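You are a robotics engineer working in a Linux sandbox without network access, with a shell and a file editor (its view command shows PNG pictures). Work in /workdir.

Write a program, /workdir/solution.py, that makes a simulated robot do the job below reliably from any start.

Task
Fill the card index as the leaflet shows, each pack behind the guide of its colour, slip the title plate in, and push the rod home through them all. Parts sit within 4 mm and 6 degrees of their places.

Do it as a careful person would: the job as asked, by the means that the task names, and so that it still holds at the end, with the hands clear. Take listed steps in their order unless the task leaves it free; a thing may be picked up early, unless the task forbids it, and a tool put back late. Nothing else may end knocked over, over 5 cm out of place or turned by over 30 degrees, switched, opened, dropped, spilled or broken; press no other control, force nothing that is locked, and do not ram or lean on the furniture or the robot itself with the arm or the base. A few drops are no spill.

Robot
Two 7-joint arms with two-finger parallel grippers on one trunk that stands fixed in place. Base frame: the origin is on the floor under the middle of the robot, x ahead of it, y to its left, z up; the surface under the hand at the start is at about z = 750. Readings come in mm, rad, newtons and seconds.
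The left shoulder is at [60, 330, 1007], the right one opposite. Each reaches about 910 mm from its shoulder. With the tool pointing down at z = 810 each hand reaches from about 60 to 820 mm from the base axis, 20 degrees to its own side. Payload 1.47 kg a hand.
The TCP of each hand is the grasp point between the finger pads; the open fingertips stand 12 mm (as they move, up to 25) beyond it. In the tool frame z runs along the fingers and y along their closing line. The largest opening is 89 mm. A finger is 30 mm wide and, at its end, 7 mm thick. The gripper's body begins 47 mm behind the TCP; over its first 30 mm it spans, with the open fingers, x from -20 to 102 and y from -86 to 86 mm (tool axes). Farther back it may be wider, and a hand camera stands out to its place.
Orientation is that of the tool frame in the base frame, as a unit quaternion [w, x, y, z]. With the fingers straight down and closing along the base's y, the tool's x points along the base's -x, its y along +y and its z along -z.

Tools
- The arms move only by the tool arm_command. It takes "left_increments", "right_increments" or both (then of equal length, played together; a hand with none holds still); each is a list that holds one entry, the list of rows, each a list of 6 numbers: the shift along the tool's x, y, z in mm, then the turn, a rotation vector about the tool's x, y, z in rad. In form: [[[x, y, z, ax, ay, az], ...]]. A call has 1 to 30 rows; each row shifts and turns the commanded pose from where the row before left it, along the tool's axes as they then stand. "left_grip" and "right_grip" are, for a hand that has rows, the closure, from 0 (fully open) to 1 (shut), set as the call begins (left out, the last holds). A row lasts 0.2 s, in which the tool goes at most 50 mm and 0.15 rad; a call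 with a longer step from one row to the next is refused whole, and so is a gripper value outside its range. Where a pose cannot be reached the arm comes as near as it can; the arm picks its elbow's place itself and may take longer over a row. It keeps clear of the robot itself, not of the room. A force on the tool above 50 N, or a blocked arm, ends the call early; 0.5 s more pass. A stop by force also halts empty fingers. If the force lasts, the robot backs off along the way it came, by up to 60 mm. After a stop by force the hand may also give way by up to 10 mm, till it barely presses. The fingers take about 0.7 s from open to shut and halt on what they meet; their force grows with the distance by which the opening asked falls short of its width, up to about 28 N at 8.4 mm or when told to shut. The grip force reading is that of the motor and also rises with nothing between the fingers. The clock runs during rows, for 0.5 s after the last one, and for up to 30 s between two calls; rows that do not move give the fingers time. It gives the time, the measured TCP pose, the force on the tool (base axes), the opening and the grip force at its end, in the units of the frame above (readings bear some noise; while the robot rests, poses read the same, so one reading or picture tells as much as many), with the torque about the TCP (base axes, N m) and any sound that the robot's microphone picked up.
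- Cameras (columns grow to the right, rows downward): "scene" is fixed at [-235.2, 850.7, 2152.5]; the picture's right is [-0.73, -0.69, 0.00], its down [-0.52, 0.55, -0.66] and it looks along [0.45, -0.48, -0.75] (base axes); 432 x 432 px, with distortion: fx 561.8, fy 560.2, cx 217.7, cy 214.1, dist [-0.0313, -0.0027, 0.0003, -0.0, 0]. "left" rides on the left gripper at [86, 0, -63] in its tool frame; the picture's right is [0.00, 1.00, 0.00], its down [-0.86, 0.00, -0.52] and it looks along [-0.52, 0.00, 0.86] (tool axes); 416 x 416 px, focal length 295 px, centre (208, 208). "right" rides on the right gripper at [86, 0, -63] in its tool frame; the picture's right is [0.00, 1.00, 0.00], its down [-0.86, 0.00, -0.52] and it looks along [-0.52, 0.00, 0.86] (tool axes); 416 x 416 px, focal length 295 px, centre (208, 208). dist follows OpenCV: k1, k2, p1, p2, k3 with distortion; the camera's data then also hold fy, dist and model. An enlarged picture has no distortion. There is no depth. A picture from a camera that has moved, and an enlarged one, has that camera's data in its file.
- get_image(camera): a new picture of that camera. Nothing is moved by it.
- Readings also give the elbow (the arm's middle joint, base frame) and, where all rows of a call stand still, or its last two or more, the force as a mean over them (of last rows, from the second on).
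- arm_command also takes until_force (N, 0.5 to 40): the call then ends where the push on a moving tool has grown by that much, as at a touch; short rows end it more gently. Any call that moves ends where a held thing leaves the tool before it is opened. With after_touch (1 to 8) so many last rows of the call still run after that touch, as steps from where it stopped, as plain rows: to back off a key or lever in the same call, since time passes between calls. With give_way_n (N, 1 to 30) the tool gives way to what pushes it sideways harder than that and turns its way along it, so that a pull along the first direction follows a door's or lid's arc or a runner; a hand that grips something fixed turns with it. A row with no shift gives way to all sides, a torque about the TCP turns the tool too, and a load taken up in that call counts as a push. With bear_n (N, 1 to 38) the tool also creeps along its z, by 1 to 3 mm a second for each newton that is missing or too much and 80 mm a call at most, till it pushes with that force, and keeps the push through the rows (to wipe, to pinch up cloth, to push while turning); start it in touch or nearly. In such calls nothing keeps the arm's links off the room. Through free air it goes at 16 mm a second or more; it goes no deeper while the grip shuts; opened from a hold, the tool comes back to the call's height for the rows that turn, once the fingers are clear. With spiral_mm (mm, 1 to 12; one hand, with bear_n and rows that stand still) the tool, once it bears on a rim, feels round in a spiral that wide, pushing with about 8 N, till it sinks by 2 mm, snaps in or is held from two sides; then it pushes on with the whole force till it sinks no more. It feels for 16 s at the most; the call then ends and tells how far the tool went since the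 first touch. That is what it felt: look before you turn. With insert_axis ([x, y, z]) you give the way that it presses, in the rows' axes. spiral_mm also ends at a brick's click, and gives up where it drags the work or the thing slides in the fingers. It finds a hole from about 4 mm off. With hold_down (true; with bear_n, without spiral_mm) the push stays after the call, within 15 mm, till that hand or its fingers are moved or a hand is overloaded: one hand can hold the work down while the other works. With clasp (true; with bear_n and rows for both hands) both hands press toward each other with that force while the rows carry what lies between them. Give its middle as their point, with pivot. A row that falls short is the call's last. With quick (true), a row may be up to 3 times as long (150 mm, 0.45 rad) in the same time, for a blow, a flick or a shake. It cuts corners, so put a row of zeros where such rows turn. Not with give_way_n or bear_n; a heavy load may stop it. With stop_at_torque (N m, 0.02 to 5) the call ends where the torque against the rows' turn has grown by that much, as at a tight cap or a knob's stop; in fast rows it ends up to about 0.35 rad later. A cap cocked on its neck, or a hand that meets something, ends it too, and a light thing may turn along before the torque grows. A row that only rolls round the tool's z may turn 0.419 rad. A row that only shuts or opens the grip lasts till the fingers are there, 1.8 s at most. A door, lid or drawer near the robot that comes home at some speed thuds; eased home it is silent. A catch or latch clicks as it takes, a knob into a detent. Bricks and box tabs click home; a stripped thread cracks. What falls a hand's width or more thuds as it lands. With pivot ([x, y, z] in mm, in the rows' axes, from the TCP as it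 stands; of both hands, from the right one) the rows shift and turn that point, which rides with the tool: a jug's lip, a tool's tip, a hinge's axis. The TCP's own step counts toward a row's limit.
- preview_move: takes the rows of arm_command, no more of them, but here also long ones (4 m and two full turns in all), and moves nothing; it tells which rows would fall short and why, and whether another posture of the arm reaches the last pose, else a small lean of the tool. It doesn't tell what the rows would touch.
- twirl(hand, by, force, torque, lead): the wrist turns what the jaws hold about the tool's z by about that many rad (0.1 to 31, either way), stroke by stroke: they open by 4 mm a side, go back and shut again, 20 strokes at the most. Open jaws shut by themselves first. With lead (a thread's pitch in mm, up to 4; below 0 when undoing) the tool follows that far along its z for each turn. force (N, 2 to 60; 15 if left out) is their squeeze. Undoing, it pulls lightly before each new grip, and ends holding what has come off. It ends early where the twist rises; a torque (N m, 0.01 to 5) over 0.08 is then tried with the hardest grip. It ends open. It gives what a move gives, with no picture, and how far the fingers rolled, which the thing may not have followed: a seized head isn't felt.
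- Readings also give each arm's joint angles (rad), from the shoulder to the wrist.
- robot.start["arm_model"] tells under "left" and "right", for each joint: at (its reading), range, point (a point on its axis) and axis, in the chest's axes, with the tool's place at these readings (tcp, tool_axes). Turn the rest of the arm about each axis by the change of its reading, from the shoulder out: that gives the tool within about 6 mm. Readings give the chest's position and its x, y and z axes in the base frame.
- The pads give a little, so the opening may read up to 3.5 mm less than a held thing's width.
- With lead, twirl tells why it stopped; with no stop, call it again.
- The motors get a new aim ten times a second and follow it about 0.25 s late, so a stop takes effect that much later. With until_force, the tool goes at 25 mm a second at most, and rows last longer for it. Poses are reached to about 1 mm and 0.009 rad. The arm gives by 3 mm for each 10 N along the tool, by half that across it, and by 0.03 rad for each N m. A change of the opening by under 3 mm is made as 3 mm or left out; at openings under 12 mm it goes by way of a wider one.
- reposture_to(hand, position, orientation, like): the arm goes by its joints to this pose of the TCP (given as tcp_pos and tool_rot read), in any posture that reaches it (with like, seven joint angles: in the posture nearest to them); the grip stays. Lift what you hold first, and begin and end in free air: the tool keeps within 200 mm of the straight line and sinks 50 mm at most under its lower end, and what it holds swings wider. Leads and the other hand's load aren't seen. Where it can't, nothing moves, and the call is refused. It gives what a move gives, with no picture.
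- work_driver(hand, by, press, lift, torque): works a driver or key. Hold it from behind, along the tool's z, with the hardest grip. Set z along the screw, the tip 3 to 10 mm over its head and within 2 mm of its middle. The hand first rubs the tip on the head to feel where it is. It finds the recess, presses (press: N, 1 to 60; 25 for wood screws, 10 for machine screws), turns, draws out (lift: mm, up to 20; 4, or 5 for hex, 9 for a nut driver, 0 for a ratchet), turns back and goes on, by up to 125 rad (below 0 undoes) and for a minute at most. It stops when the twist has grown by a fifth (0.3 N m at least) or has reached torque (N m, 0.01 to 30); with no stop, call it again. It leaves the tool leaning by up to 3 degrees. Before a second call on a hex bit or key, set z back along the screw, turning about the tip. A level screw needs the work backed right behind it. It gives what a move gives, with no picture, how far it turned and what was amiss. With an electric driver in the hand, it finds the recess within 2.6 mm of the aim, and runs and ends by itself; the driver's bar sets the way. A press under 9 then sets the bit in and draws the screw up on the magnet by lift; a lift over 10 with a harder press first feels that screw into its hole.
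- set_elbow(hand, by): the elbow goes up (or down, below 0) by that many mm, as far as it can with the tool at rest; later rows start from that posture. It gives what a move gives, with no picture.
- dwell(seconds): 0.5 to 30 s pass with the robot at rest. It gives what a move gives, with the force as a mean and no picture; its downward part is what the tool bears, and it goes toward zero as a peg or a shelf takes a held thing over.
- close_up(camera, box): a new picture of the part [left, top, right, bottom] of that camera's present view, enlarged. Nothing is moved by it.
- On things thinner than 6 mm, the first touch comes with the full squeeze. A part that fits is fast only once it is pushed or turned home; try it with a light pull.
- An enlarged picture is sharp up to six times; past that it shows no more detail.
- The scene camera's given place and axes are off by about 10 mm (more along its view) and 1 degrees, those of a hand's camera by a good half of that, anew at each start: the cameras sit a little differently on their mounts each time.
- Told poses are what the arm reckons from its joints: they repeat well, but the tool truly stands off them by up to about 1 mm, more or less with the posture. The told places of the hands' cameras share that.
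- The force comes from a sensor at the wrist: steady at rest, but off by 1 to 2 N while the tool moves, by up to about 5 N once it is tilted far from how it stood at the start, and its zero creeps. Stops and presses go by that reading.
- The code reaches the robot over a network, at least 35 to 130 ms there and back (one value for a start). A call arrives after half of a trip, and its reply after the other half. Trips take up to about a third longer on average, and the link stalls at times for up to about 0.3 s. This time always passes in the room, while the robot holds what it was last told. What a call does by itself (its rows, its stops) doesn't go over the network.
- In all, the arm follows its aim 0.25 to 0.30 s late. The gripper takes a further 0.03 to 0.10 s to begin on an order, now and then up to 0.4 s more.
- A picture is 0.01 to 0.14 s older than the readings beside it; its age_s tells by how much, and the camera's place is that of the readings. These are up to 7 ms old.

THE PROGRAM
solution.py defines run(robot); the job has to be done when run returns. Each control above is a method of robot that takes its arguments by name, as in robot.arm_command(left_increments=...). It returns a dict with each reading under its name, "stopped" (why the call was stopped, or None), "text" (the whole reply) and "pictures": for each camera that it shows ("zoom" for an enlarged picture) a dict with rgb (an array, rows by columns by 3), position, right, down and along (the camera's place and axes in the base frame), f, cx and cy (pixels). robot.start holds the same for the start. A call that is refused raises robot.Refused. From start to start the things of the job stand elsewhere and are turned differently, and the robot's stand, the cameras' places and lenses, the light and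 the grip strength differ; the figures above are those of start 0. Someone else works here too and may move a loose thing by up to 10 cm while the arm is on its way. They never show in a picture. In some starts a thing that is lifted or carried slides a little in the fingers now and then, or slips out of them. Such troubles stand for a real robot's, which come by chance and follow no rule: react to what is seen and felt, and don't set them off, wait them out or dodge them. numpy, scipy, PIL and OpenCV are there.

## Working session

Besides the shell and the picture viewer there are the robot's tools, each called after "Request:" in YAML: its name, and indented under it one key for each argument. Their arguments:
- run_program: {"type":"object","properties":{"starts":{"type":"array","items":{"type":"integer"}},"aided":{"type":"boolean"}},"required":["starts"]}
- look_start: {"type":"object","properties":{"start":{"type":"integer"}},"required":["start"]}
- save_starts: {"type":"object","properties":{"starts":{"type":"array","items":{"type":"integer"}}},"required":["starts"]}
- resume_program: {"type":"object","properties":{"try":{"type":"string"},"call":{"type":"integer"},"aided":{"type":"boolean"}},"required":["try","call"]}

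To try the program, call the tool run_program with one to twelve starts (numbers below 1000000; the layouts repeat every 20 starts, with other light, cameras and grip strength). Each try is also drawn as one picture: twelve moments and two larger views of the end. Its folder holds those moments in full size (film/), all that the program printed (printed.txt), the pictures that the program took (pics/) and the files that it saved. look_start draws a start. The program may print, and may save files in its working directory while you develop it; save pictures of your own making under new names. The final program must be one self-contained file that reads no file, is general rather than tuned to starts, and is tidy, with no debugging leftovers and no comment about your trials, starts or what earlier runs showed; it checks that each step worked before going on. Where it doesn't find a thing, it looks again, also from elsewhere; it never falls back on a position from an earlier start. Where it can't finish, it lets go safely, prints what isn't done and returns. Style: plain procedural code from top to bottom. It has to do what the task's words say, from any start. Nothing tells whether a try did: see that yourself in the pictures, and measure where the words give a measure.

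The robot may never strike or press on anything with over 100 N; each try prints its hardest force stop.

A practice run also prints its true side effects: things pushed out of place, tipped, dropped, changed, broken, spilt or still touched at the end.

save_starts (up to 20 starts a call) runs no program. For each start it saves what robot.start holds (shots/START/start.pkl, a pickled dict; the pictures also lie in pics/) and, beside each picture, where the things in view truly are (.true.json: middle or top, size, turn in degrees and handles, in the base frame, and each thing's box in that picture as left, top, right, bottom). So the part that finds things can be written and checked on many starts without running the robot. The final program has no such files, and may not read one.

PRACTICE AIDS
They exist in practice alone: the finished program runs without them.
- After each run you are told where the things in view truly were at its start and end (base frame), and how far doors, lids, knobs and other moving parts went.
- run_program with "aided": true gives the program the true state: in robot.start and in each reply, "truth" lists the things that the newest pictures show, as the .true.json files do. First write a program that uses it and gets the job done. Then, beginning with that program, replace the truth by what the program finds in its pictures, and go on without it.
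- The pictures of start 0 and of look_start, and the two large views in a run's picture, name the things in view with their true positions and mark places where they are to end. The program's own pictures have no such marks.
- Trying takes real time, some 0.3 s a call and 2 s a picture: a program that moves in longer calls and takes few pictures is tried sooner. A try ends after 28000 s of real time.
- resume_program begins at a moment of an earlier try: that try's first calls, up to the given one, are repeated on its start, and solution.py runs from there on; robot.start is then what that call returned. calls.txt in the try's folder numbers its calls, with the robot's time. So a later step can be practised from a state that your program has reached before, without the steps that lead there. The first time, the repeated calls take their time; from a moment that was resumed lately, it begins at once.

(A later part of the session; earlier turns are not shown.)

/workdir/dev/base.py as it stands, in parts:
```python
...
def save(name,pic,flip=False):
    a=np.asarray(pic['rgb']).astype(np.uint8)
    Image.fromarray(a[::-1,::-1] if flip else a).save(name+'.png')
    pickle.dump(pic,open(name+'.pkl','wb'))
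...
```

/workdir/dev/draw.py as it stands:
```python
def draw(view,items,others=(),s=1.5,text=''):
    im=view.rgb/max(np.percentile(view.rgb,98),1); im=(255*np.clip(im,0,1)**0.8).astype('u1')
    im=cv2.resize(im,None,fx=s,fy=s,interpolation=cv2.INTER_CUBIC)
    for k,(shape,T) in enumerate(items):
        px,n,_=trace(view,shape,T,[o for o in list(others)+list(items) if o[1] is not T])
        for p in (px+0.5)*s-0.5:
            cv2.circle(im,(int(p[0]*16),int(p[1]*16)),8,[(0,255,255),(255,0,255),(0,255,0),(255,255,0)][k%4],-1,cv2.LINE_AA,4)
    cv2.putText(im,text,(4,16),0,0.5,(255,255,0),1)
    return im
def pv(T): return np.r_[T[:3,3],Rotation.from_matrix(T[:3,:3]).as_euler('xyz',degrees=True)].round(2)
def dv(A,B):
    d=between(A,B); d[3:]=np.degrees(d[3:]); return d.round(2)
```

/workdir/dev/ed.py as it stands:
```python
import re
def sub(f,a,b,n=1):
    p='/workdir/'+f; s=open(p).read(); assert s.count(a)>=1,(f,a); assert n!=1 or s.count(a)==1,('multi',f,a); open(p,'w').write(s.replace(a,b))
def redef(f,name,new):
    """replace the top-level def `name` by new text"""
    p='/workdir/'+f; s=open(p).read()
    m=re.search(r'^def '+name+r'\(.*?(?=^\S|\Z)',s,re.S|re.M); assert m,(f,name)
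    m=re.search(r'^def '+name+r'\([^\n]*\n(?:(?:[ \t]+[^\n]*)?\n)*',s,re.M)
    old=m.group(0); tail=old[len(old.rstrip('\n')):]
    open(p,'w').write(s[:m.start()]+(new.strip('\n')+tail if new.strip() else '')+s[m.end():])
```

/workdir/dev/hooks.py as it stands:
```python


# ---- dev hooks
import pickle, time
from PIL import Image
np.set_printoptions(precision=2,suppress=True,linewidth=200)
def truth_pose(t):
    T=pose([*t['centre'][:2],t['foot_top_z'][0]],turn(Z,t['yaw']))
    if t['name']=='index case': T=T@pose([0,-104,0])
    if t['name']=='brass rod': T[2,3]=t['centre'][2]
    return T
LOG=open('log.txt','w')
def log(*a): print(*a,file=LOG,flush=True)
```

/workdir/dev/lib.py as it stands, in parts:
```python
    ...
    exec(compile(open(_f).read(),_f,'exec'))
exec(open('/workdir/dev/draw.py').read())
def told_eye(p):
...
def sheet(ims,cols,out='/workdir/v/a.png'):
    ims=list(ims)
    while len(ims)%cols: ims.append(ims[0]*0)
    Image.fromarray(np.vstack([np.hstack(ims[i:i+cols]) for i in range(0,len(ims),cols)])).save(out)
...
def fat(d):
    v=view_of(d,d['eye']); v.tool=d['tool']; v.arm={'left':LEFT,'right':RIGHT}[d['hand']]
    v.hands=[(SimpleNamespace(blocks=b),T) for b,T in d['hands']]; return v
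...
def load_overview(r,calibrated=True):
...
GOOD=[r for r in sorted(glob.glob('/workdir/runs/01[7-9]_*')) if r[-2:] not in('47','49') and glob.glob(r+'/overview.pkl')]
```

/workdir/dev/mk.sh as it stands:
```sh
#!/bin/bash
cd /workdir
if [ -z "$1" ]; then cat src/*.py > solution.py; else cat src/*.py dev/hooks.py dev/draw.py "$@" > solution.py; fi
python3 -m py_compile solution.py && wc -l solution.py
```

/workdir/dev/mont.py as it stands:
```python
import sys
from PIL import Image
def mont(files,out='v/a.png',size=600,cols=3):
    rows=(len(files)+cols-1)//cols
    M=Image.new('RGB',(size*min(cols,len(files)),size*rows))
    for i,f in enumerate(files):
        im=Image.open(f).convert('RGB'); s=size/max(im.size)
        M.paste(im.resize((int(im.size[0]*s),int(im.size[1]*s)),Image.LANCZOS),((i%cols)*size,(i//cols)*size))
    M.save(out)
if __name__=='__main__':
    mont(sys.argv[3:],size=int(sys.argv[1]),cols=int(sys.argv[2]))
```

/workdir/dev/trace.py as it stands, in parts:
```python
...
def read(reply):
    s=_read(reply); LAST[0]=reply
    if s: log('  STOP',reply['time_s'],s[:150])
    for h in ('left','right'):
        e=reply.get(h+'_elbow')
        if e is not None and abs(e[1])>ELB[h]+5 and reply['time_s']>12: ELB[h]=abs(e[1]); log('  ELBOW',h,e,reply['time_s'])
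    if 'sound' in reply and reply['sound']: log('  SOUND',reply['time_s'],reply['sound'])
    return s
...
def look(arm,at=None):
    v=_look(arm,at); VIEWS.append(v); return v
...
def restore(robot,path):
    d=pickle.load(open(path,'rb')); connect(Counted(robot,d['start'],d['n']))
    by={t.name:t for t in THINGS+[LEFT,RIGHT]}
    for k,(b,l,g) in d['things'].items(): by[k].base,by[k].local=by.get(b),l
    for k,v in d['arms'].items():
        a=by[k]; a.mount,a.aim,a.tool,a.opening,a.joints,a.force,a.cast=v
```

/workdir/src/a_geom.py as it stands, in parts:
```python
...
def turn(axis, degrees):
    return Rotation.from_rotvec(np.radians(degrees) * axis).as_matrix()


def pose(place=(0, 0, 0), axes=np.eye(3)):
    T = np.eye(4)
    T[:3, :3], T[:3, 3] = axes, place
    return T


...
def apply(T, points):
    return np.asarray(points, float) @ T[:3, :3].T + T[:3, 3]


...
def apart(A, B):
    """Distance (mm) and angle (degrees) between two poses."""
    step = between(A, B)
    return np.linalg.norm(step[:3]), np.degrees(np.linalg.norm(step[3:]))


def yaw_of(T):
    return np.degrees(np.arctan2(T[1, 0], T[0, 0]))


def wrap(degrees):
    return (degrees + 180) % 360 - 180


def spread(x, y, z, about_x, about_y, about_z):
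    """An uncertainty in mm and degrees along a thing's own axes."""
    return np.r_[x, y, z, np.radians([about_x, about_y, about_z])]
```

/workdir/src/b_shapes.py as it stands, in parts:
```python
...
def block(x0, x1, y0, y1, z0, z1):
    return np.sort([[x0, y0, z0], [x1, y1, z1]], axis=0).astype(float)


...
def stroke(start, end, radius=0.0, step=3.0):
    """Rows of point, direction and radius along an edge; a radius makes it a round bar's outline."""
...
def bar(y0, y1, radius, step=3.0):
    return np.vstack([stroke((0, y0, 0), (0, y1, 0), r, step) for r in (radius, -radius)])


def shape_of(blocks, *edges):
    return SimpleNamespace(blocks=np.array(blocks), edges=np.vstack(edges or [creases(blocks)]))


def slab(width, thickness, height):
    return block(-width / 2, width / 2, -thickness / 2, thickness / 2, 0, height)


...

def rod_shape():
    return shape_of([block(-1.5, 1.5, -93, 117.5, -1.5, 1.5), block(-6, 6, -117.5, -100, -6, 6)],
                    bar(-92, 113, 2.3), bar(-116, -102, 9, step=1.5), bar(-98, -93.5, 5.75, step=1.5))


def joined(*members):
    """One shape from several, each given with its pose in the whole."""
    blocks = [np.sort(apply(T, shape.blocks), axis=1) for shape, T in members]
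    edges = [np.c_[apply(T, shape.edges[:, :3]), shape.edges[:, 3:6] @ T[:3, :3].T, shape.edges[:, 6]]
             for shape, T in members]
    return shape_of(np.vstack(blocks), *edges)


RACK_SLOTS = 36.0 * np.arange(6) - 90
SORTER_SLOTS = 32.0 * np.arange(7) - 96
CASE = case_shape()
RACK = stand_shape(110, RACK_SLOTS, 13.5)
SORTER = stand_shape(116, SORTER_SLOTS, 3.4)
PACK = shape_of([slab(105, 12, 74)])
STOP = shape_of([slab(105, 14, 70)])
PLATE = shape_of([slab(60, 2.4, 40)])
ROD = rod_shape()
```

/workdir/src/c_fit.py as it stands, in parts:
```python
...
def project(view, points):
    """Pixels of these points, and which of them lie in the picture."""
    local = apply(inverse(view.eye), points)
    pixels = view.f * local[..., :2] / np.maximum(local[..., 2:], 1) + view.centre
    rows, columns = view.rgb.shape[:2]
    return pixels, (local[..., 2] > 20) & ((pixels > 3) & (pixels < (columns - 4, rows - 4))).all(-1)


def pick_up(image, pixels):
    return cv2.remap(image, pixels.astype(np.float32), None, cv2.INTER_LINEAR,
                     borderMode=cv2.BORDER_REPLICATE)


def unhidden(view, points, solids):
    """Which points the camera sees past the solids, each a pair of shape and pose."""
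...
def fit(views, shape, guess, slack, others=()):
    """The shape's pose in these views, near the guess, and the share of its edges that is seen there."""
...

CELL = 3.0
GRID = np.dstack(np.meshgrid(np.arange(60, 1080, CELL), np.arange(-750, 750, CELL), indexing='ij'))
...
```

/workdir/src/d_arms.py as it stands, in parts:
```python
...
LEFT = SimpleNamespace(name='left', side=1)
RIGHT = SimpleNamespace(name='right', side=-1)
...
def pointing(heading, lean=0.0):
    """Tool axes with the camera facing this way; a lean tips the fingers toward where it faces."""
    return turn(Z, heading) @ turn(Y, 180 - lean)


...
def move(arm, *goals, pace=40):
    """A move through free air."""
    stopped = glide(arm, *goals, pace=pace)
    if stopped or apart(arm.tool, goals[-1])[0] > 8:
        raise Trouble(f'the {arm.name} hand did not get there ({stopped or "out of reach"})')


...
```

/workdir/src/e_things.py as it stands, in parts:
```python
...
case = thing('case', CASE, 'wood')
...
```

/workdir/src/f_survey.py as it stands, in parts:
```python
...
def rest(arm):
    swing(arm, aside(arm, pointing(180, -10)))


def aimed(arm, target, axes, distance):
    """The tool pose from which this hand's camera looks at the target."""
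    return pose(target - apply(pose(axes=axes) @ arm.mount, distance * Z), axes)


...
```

View /workdir/v/a.png

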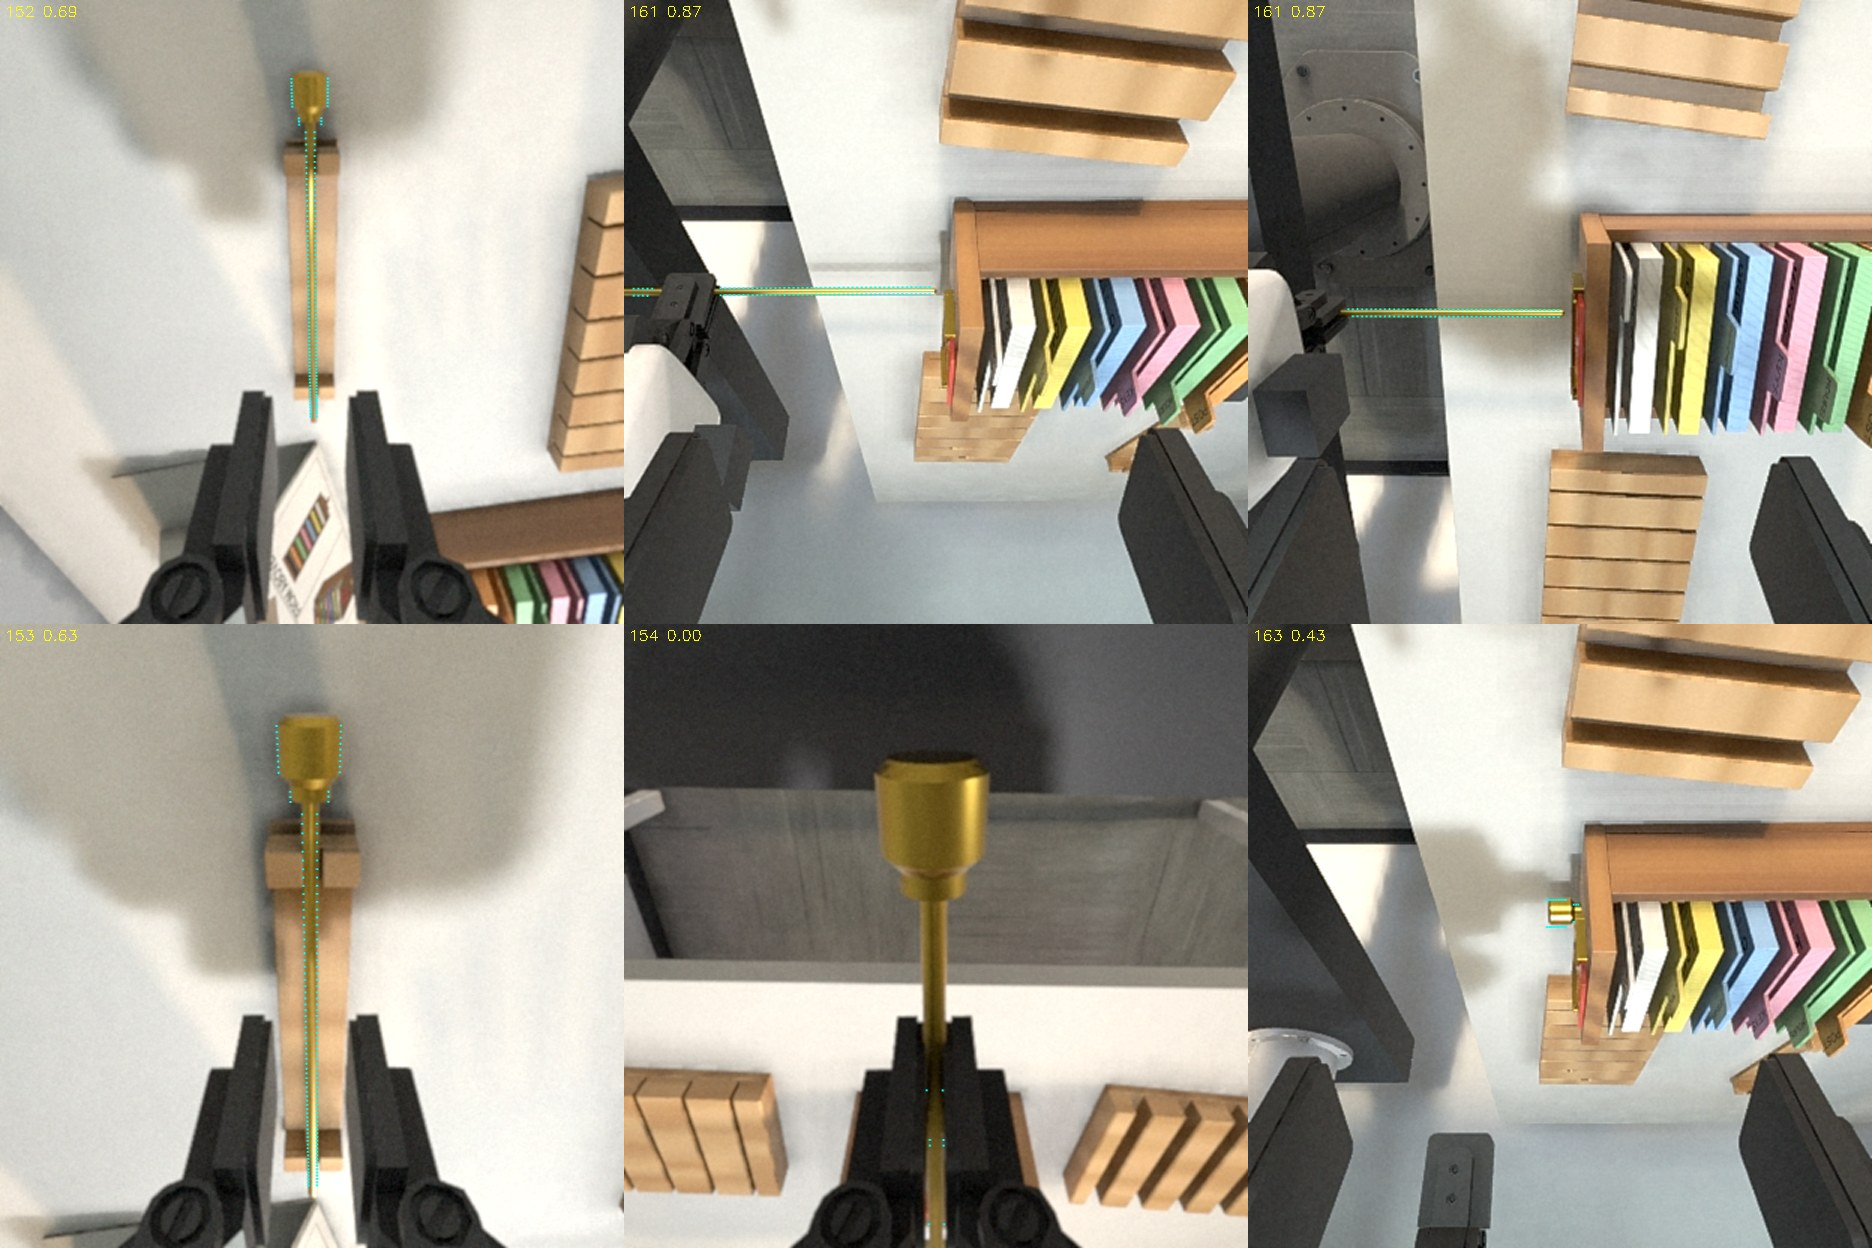

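```bash
cd /workdir && tail -5 runs/018_start23/calls.txt; cat > dev/exp2.py <<'E'
def run(robot):
    restore(robot,'/workdir/runs/018_start23/cp607.pkl'); read(robot.start); LEFT.aim,RIGHT.aim=LEFT.tool,RIGHT.tool
    case.local=case.local@pose((0,5,0))
    rest(RIGHT)
    target=apply(case.local,(0,-8,20))
    for k,(h,lean,d) in enumerate(((0,36,330),(25,25,260))):
        move(LEFT,aimed(LEFT,target,pointing(yaw_of(case.local)+180+180+h,lean),d)); print(pv(LEFT.tool))
        v=look(LEFT,target+np.array([[0,0,20],[0,0,-20]])); Image.fromarray(v.rgb.astype('u1')).save(f'z{k}.png')
E
dev/mk.sh dev/trace.py dev/exp2.py
```

```text
664 958.4 s arm_command
665 961.3 s arm_command
666 963.1 s arm_command
667 964.2 s dwell
668 964.3 s close_up
972 solution.py
```

Request:
resume_program:
  try: "018_start23"
  call: 668

```text
start 23: the program ran to its end; ended at 973 s after 7 calls; force stops 0; side effects: none; picture: runs/020_start23/film.png
truly, at the start (base frame, mm): index case middle [472.0, -2.0, 794.0], turned 77.0 degrees; index pack middle [439.0, 234.0, 795.0], turned -7.0 degrees; tab guide middle [410.0, -312.0, 805.0], turned -3.0 degrees; index pack middle [427.0, 127.0, 795.0], turned -7.0 degrees; tab guide middle [415.0, -216.0, 805.0], turned -3.0 degrees; index pack middle [448.0, 306.0, 795.0], turned -7.0 degrees; tab guide middle [408.0, -344.0, 805.0], turned -3.0 degrees; index pack middle [431.0, 163.0, 795.0], turned -7.0 degrees; tab guide middle [417.0, -184.0, 805.0], turned -3.0 degrees; index pack middle [443.0, 270.0, 795.0], turned -7.0 degrees; tab guide middle [412.0, -280.0, 805.0], turned -3.0 degrees; index pack middle [435.0, 198.0, 795.0], turned -7.0 degrees; tab guide middle [413.0, -248.0, 805.0],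 turned -3.0 degrees; back stop middle [571.0, 203.0, 785.0], turned 30.0 degrees; title plate middle [419.0, -152.0, 778.0], turned -3.0 degrees; brass rod middle [637.0, -342.0, 770.0], turned -12.0 degrees
truly, at the end (base frame, mm): index case middle [486.0, -7.0, 794.0], turned -89.0 degrees; index pack middle [416.0, -8.0, 795.0], turned -90.0 degrees; tab guide middle [402.0, -8.0, 805.0], turned -90.0 degrees; index pack middle [444.0, -8.0, 795.0], turned -89.0 degrees; tab guide middle [430.0, -7.0, 805.0], turned -89.0 degrees; index pack middle [472.0, -6.0, 795.0], turned -89.0 degrees; tab guide middle [458.0, -7.0, 805.0], turned -89.0 degrees; index pack middle [501.0, -6.0, 795.0], turned -89.0 degrees; tab guide middle [486.0, -7.0, 805.0], turned -89.0 degrees; index pack middle [529.0, -6.0, 795.0], turned -89.0 degrees; tab guide middle [515.0, -6.0, 805.0], turned -89.0 degrees; index pack middle [556.0, -6.0, 795.0], turned -89.0 degrees; tab guide middle [543.0, -7.0, 805.0], turned -89.0 degrees; back stop middle [576.0, -7.0, 793.0], turned -90.0 degrees; title plate middle [380.0, -9.0, 819.0], turned -89.0 degrees; brass rod middle [478.0, -7.0, 769.0], turned -89.0 degrees
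[373.7  180.6  905.3  179.67  36.    90.83]
[330.5   83.3  898.7  179.81  24.85 115.74]
```

```bash
cd /workdir && python3 dev/mont.py 800 2 runs/020_start23/z0.png runs/020_start23/z1.png
```

```text
(no output)
```

View /workdir/v/a.png

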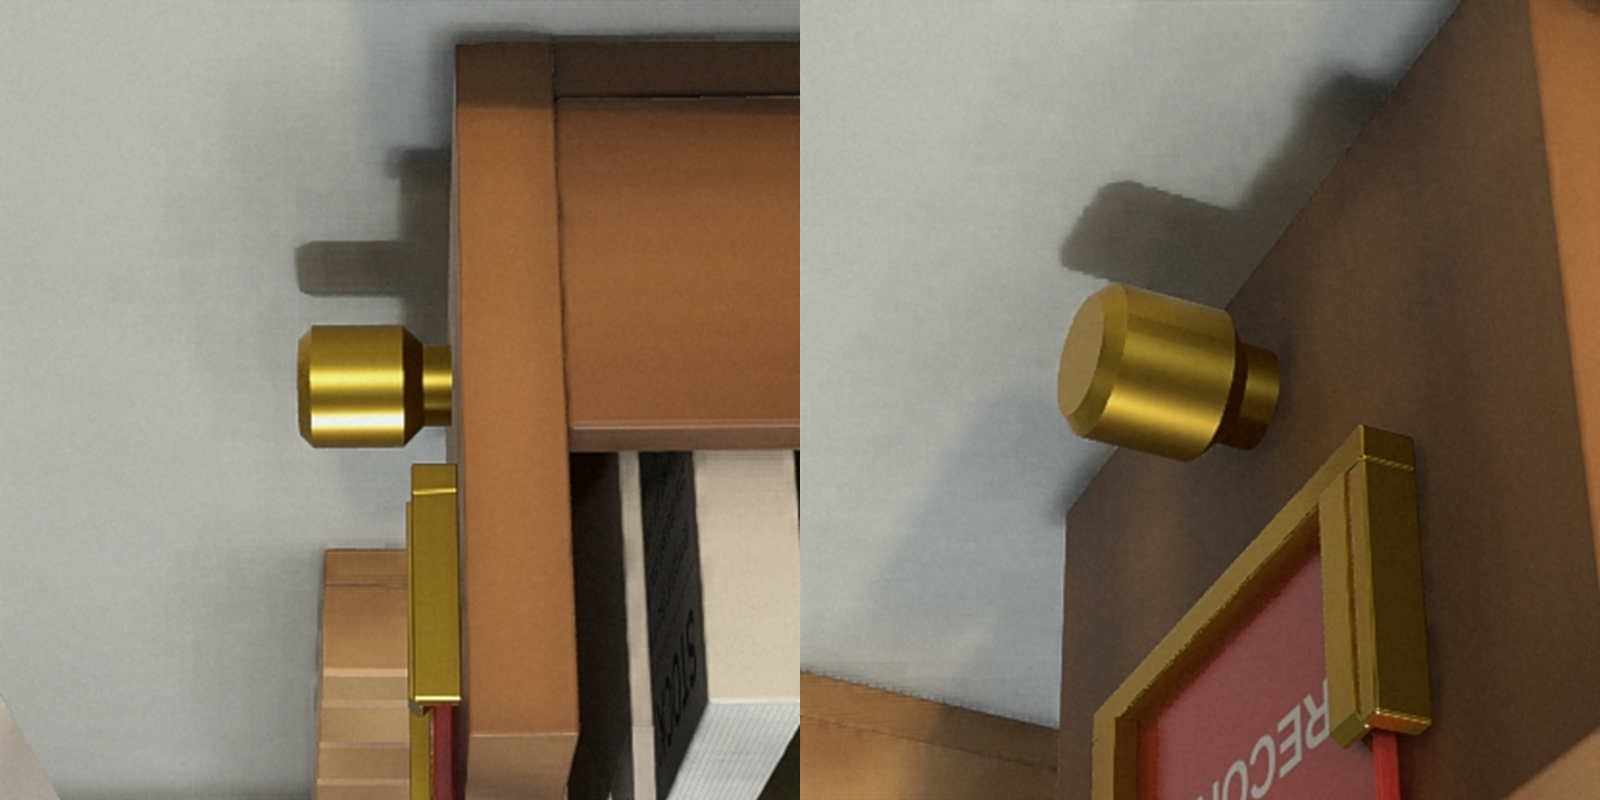

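```bash
cd /workdir && cat > /tmp/e1.py <<'E'
import sys; sys.path.insert(0,'/workdir/dev')
from ed import *
redef('src/b_shapes.py','rod_shape','''
def rod_shape():
    return shape_of([block(-1.7, 1.7, -95, 117.5, -1.7, 1.7), block(-6.3, 6.3, -117.2, -100, -6.3, 6.3)],
                    bar(-94, 113, 2.4), bar(-115.5, -102, 9, step=1.5), bar(-99, -95, 6, step=1.5),
                    ring(-115.5, 9), ring(-102, 9), ring(-117.5, 7))
''')
sub('src/b_shapes.py','''def shape_of(''','''def ring(y, radius):
    rim = [turn(Y, angle) @ (radius, y, 0) for angle in range(0, 361, 18)]
    return np.vstack([stroke(start, end) for start, end in zip(rim, rim[1:])])


def shape_of(''')
sub('src/b_shapes.py','''def slab(''','''def core(shape, count):
    """Points scattered through the inside of a shape."""
    random, sizes = np.random.default_rng(0), shape.blocks[:, 1] - shape.blocks[:, 0]
    chosen = random.choice(len(sizes), count, p=sizes.prod(1) / sizes.prod(1).sum())
    return shape.blocks[chosen, 0] + random.uniform(0.15, 0.85, (count, 3)) * sizes[chosen]


def slab(''')
sub('src/b_shapes.py','''ROD = rod_shape()
''','''ROD = rod_shape()
BLANK = shape_of([slab(105, 2.4, 77.5)])
FULL_RACK = joined((RACK, pose()), *[(PACK, pose((0, y, 8))) for y in RACK_SLOTS])
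FULL_SORTER = joined((SORTER, pose()), *[(BLANK, pose((0, y, 8))) for y in SORTER_SLOTS[:6]],
                     (PLATE, pose((0, SORTER_SLOTS[6], 8))))
''')
redef('src/c_fit.py','view_of','''
def shades(logs):
    """Brightness, red over blue, and green over both."""
    r, g, b = np.moveaxis(logs, 2, 0)
    return np.dstack([(r + g + b) / 3, r - b, g - (r + b) / 2])


def view_of(picture, eye):
    """A picture taken from the camera pose `eye`: `tones` serve for edges, `colours` are against the table's."""
    rgb = np.asarray(picture['rgb'], np.float32)
    smooth = cv2.GaussianBlur(rgb, (0, 0), 0.5)
    colours = shades(np.log(smooth + 4))
    colours -= np.median(colours[colours[..., 0] >= np.percentile(colours[..., 0], 60)], axis=0)
    return SimpleNamespace(rgb=rgb, tones=shades(np.log(smooth + 20)) * np.float32([1, 0.7, 0.8]), colours=colours,
                           eye=eye, f=picture['f'], hands=[], centre=np.array([picture['cx'], picture['cy']]) - 0.5)
''')
s=open('src/c_fit.py').read()
i=s.index('CELL = 3.0')
s=s[:i]+'''PAINTS = {'wood': (-0.7, 0.55, 0), 'brass': (-0.7, 1.0, 0.28), 'black': (-1.6, -0.05, 0), 'red': (-0.9, 1.05, -0.27),
          'orange': (-0.9, 0.95, 0.05), 'green': (-0.9, 0, 0.3), 'pink': (-0.9, 0.33, -0.24),
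          'blue': (-0.9, -0.47, 0), 'yellow': (-0.9, 0.85, 0.27), 'grey': (-0.9, 0.03, 0)}
CELL = 3.0
GRID = np.dstack(np.meshgrid(np.arange(150, 1000, CELL), np.arange(-650, 700, CELL), indexing='ij'))


def likeness(colours, paint):
    return np.exp(-0.5 * (((colours - PAINTS[paint]) / (0.8, 0.27, 0.1)) ** 2).sum(-1))


def painted(views, shape, T, paint, others=()):
    """How well (0 to 1) the pictures show this paint where the shape would be."""
    points, samples = apply(T, core(shape, 400)), [[0.0]]
    for view in views:
        pixels = project(view, points[unhidden(view, points, others)])[0]
        if len(pixels):
            samples.append(likeness(pick_up(view.colours, pixels[None])[0], paint))
    return np.concatenate(samples).mean()


def ground_plan(views, height, paint=None):
    """A level plane at this height: its likeness to the paint, or else its edges, each as its doubled angle."""
    points = np.dstack([GRID, np.full(GRID.shape[:2], height)])
    total, count = 0, 0
    for view in views:
        pixels = project(view, points)[0]
        seen = unhidden(view, points.reshape(-1, 3), ()).reshape(GRID.shape[:2])
        if paint:
            plan = likeness(pick_up(view.colours, pixels), paint)
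        else:
            flat = pick_up(cv2.GaussianBlur(view.tones, (0, 0), 0.6), pixels)
            edges = ((cv2.Sobel(flat, -1, 0, 1) + 1j * cv2.Sobel(flat, -1, 1, 0)) ** 2).sum(2)
            plan = edges / (abs(edges) + 0.3 ** 2)
        total, count = total + seen * plan, count + seen
    return (total / np.maximum(count, min(len(views), 1.5))).astype(np.complex64)


def sweep(views, shape, paint, height, yaws):
    """The likeliest poses of an upright shape with its origin at this height, by its level edges and paint."""
    sky = SimpleNamespace(eye=pose((0, 0, 5000), turn(X, 180)), f=1.0, centre=50, rgb=np.zeros((100, 100)), hands=[])
    edges = shape.edges[(shape.edges[:, 5] == 0) & (shape.edges[:, 2] >= shape.edges[:, 2].max() / 4)]
    edges = edges[unhidden(sky, edges[:, :3] + 0.3 * Z, [(shape, pose())])]
    edges = edges[np.random.default_rng(0).permutation(len(edges))[:120]]
    inner = core(shape, len(edges) // 3)
    margin = int(np.linalg.norm(shape.blocks[..., :2], axis=2).max() / CELL) + 5
    levels = {z: np.pad(ground_plan(views, height + z), margin) for z in set(edges[:, 2])}
    plans = [levels[z] for z in edges[:, 2]]
    plans += [np.pad(ground_plan(views, height + inner[:, 2].mean(), paint), margin)] * len(inner)
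    rows, columns = GRID.shape[:2]
    scores = np.zeros((len(yaws), rows, columns), np.float32)
    for score, yaw in zip(scores, yaws):
        cells = np.rint(np.vstack([edges[:, :3], inner]) @ turn(Z, yaw).T / CELL).astype(int) + margin
        normals = np.exp(-2j * (np.arctan2(edges[:, 4], edges[:, 3]) + np.radians(yaw + 90)))
        for plan, (i, j, _), weight in zip(plans, cells, np.complex64([*normals, *[1.5] * len(inner)])):
            score += (plan[i:i + rows, j:j + columns] * weight).real
    poses = []
    for _ in range(4):
        k, i, j = np.unravel_index(scores.argmax(), scores.shape)
        poses.append(pose((*GRID[i, j], height), turn(Z, yaws[k])))
        scores[abs(wrap(yaws - yaws[k])) < 15, max(i - 5, 0):i + 6, max(j - 5, 0):j + 6] = 0
    return poses
'''
open('src/c_fit.py','w').write(s)
sub('src/c_fit.py',"def sweep(views, shape, paint, height, yaws):","def sweep(views, shape, paint, height, yaws):")
sub('src/c_fit.py',"(shape.edges[:, 2] >= shape.edges[:, 2].max() / 4)]","(shape.edges[:, 2] >= shape.blocks[..., 2].max() / 4 - 2)]")
E
python3 /tmp/e1.py; cat > dev/t12.py <<'E'
exec(open('/workdir/dev/lib.py').read())
for r in GOOD+sorted(glob.glob('/workdir/runs/019_start4[79]')):
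    U,t,D=load_overview(r,False); V=load_overview(r)[0]; print(r[-11:])
    for name,shape,paint,h,yaws,sets in (('case',CASE,'wood',750,np.arange(0,360,3.),[U[:2],U[2:]]),('rack',FULL_RACK,'wood',750,np.arange(-90,90,3.),[V]),('sorter',FULL_SORTER,'wood',750,np.arange(0,360,3.),[V]),('back stop',STOP,'black',750,np.arange(-90,90,4.),[V]),('rod',ROD,'brass',770,np.arange(0,360,2.),[V])):
        if len(sys.argv)>1 and name not in sys.argv[1:]: continue
        if r[-2:] in('47','49') and name!='case': continue
        for vs in sets:
            t0=time.time(); P=sweep(vs,shape,paint,h,yaws); t1=time.time()-t0; out=[]
            for p in P:
                T,q=fit(vs,shape,p,spread(5,5,5,.6,.6,2) if name=='case' else spread(4,4,1,.2,.2,2)); d,a=apart(T,t[name])
                out.append(f"{'*' if d<16 and a<3 else ' '}{q:.2f}/{painted(vs,shape,T,paint):.2f}({d:.0f},{a:.0f})")
            print(f'  {name:10}',*out,f'{t1:.1f}s {time.time()-t0:.1f}s',flush=True)
E
timeout 570 python3 dev/t12.py case > /tmp/o1.txt & timeout 570 python3 dev/t12.py rack sorter "back stop" rod > /tmp/o2.txt; wait; cat /tmp/o1.txt /tmp/o2.txt
```

```text
017_start22
  case        0.34/0.28(451,107) *0.73/0.55(6,1)  0.59/0.57(214,180)  0.34/0.32(461,107) 4.7s 5.3s
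  case       *0.67/0.68(10,1)  0.57/0.66(207,179) *0.67/0.68(10,1) *0.67/0.68(10,1) 3.4s 4.6s
018_start23
  case       *0.58/0.68(7,1)  0.54/0.67(217,179) *0.58/0.68(7,1)  0.28/0.30(286,86) 4.3s 5.1s
  case       *0.74/0.62(11,1)  0.56/0.60(224,179)  0.54/0.59(214,179) *0.51/0.55(13,1) 3.2s 4.1s
018_start25
  case        0.29/0.33(326,8)  0.41/0.65(39,1) *0.72/0.67(8,1)  0.26/0.33(417,172) 4.8s 5.8s
  case       *0.71/0.67(6,0)  0.52/0.61(206,180) *0.50/0.59(11,0) *0.50/0.56(4,1) 4.0s 4.8s
019_start40
  case        0.30/0.35(484,87)  0.30/0.42(332,94) *0.81/0.63(7,1)  0.27/0.31(450,87) 3.9s 5.1s
  case        0.65/0.69(215,180)  0.85/0.69(17,0)  0.85/0.69(17,0)  0.42/0.69(212,177) 4.0s 5.1s
019_start41
  case        0.51/0.75(207,180) *0.83/0.71(16,1)  0.33/0.75(207,175)  0.51/0.64(226,179) 3.3s 4.4s
  case       *0.82/0.67(8,0)  0.42/0.26(96,169)  0.43/0.61(193,179)  0.40/0.26(298,11) 4.0s 5.0s
019_start44
  case       *0.73/0.64(11,0)  0.37/0.44(331,96)  0.35/0.39(498,84)  0.57/0.61(220,179) 4.3s 5.2s
  case       *0.75/0.64(8,0) *0.75/0.63(8,0)  0.64/0.67(209,179)  0.55/0.52(196,179) 4.6s 5.5s
019_start46
  case       *0.64/0.71(12,1)  0.47/0.65(202,180)  0.32/0.48(255,37)  0.30/0.38(447,141) 3.1s 3.9s
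  case        0.52/0.61(19,1)  0.20/0.24(318,145)  0.28/0.57(26,8)  0.17/0.23(345,145) 3.0s 3.7s
019_start48
  case       *0.65/0.70(16,1)  0.32/0.38(385,70)  0.42/0.60(181,179) *0.65/0.69(15,1) 4.3s 5.2s
  case       *0.81/0.63(6,0)  0.68/0.64(211,180) *0.45/0.56(8,1)  0.56/0.58(32,1) 3.6s 4.3s
019_start50
  case        0.78/0.69(16,1)  0.60/0.71(223,180)  0.78/0.69(16,1)  0.36/0.43(220,54) 3.3s 4.0s
  case        0.63/0.71(17,1)  0.35/0.56(214,180)  0.49/0.70(217,180)  0.27/0.21(367,77) 4.7s 5.6s
019_start47
  case        0.33/0.26(436,98)  0.35/0.32(292,82)  0.34/0.31(396,98) *0.82/0.62(9,1) 3.7s 4.8s
  case        0.58/0.70(210,180) *0.76/0.67(13,1)  0.30/0.67(211,174) *0.76/0.67(13,1) 4.2s 5.4s
019_start49
  case        0.31/0.41(356,5)  0.29/0.37(537,175)  0.27/0.44(575,178)  0.29/0.31(444,5) 3.2s 4.1s
  case       *0.78/0.55(8,1)  0.65/0.54(204,179)  0.52/0.51(180,179) *0.78/0.55(8,1) 3.1s 4.1s
017_start22
  rack       *0.72/0.15(1,0)  0.58/0.20(35,0)  0.63/0.15(37,0)  0.50/0.20(71,0) 2.5s 3.5s
  sorter      0.35/0.21(516,36)  0.32/0.23(509,144)  0.60/0.18(1,180) *0.65/0.19(1,0) 3.4s 4.5s
  back stop  *0.68/0.81(1,0)  0.48/0.61(631,39)  0.54/0.51(661,39)  0.41/0.76(27,0) 1.0s 1.3s
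  rod         0.41/0.18(60,1)  0.50/0.26(39,1)  0.43/0.45(74,179)  0.52/0.31(24,179) 0.9s 1.5s
018_start23
  rack       *0.68/0.12(2,0)  0.59/0.13(36,0)  0.36/0.24(446,4)  0.28/0.27(478,1) 1.8s 2.9s
  sorter     *0.53/0.25(1,0)  0.50/0.25(1,180)  0.43/0.24(33,0)  0.41/0.24(31,180) 4.6s 6.0s
  back stop  *0.64/0.72(2,1)  0.50/0.24(142,36)  0.43/0.71(18,0)  0.43/0.69(22,0) 1.6s 2.1s
  rod         0.42/0.33(57,1)  0.48/0.35(36,2)  0.40/0.04(77,179)  0.52/0.06(26,180) 0.7s 1.1s
018_start25
  rack       *0.65/0.12(2,0)  0.39/0.32(461,15)  0.36/0.28(480,16)  0.33/0.41(440,15) 2.9s 4.0s
  sorter     *0.60/0.30(2,0)  0.55/0.30(2,180)  0.53/0.25(31,180)  0.43/0.31(33,180) 4.2s 5.2s
  back stop  *0.65/0.78(1,0)  0.43/0.53(591,20) *0.42/0.75(15,0)  0.45/0.31(636,17) 0.9s 1.2s
  rod         0.43/0.45(55,1)  0.54/0.42(21,179)  0.39/0.35(71,179)  0.25/0.02(99,107) 0.8s 1.1s
019_start40
  rack       *0.81/0.18(1,0)  0.56/0.21(71,0)  0.64/0.22(35,0)  0.69/0.18(37,0) 2.6s 3.7s
  sorter     *0.69/0.32(2,1)  0.62/0.32(2,179)  0.59/0.27(32,179)  0.55/0.27(32,1) 4.3s 5.5s
  back stop  *0.76/0.76(0,0)  0.45/0.63(582,59)  0.58/0.52(176,36)  0.47/0.53(610,57) 1.8s 2.3s
  rod         0.51/0.48(51,1)  0.53/0.51(35,180)  0.38/0.49(72,179)  0.46/0.43(67,1) 0.8s 1.2s
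019_start41
  rack       *0.82/0.16(1,0)  0.65/0.20(35,0)  0.37/0.39(579,12)  0.41/0.36(557,12) 3.0s 4.0s
  sorter     *0.69/0.33(1,0)  0.62/0.32(1,180)  0.46/0.20(582,12)  0.59/0.23(31,180) 3.1s 4.3s
  back stop  *0.80/0.82(1,0)  0.47/0.79(24,1)  0.55/0.41(152,32)  0.48/0.82(18,0) 1.6s 2.1s
  rod         0.39/0.44(75,180) *0.57/0.47(12,0)  0.51/0.47(56,0)  0.54/0.15(25,180) 1.0s 1.4s
019_start44
  rack       *0.62/0.15(2,1)  0.54/0.16(38,0)  0.48/0.19(74,0)  0.39/0.35(592,13) 2.2s 3.5s
  sorter     *0.68/0.35(0,0)  0.61/0.35(0,180)  0.45/0.37(64,0)  0.50/0.38(32,0) 4.8s 6.3s
  back stop  *0.65/0.79(2,1)  0.42/0.78(19,0) *0.47/0.79(15,0)  0.54/0.31(203,16) 1.4s 1.9s
  rod         0.46/0.40(62,0)  0.61/0.56(22,180)  0.55/0.42(46,180)  0.48/0.42(73,179) 1.2s 1.6s
019_start46
  rack       *0.60/0.21(1,0)  0.39/0.42(556,27)  0.54/0.22(35,0)  0.24/0.40(19,7) 2.8s 4.0s
  sorter     *0.55/0.45(1,0)  0.50/0.46(1,180)  0.42/0.46(33,180)  0.42/0.42(33,0) 4.8s 6.2s
  back stop  *0.60/0.78(1,1)  0.34/0.71(321,67)  0.35/0.69(448,67)  0.33/0.68(426,67) 1.3s 1.7s
  rod         0.34/0.23(70,179)  0.43/0.30(52,0)  0.20/0.02(13,15)  0.45/0.37(23,180) 0.9s 1.3s
019_start48
  rack       *0.84/0.16(2,0)  0.25/0.31(689,21)  0.25/0.34(737,20)  0.34/0.26(712,21) 2.4s 3.4s
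  sorter     *0.54/0.32(1,1)  0.51/0.33(1,179)  0.47/0.31(33,179)  0.46/0.28(33,1) 2.9s 4.4s
  back stop  *0.87/0.85(1,1)  0.62/0.82(18,1)  0.18/0.34(897,94)  0.19/0.33(882,94) 0.9s 1.2s
  rod         0.40/0.14(37,177)  0.48/0.35(50,0)  0.36/0.15(81,177)  0.19/0.05(89,75) 1.2s 1.7s
019_start50
  rack       *0.64/0.15(1,0)  0.47/0.19(35,0)  0.42/0.35(573,24)  0.46/0.36(596,24) 2.7s 3.7s
  sorter     *0.71/0.33(1,0)  0.64/0.33(1,180)  0.54/0.37(32,0)  0.52/0.36(32,180) 4.8s 6.0s
  back stop  *0.53/0.83(3,0)  0.49/0.48(230,30)  0.58/0.05(243,30)  0.47/0.20(270,29) 0.8s 1.0s
  rod         0.42/0.40(68,180)  0.46/0.42(50,1)  0.35/0.12(67,3)  0.53/0.45(22,179) 0.6s 0.9s
019_start47
019_start49
```

```bash
cd /workdir && cat > dev/t13.py <<'E'
exec(open('/workdir/dev/lib.py').read())
ims=[]
def rect(v,T,z,s=4):
    g=np.dstack(np.meshgrid(np.arange(-40,40,1/s),np.arange(-140,140,1/s),indexing='ij')); p=apply(T,np.dstack([g,np.full(g.shape[:2],z)]))
    im=pick_up(v.rgb,project(v,p)[0]); im=(255*np.clip(im/np.percentile(im,97),0,1)).astype('u1')
    for y in range(-140,140,10): cv2.line(im,((y+140)*s,0),((y+140)*s,20 if y%50==0 else 8),(255,0,0))
    for x in range(-40,40,10): cv2.line(im,(0,(x+40)*s),(10,(x+40)*s),(255,0,0))
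    return im
W=[fat(d) for d in pickle.load(open('runs/018_start23/views.pkl','rb'))]
V,t,D=load_overview('runs/018_start23')
w=[v for v in W if v.arm is RIGHT][-3:-1]
ims+=[rect(w[0],t['rod'],-14),rect(w[1],t['rod'],0)]
for r in GOOD[3:6]:
    V,t,D=load_overview(r); ims+=[rect(V[0],t['rod'],-14),rect(V[1],t['rod'],0)]
sheet(ims,2)
E
python3 dev/t13.py
```

```text
(no output)
```

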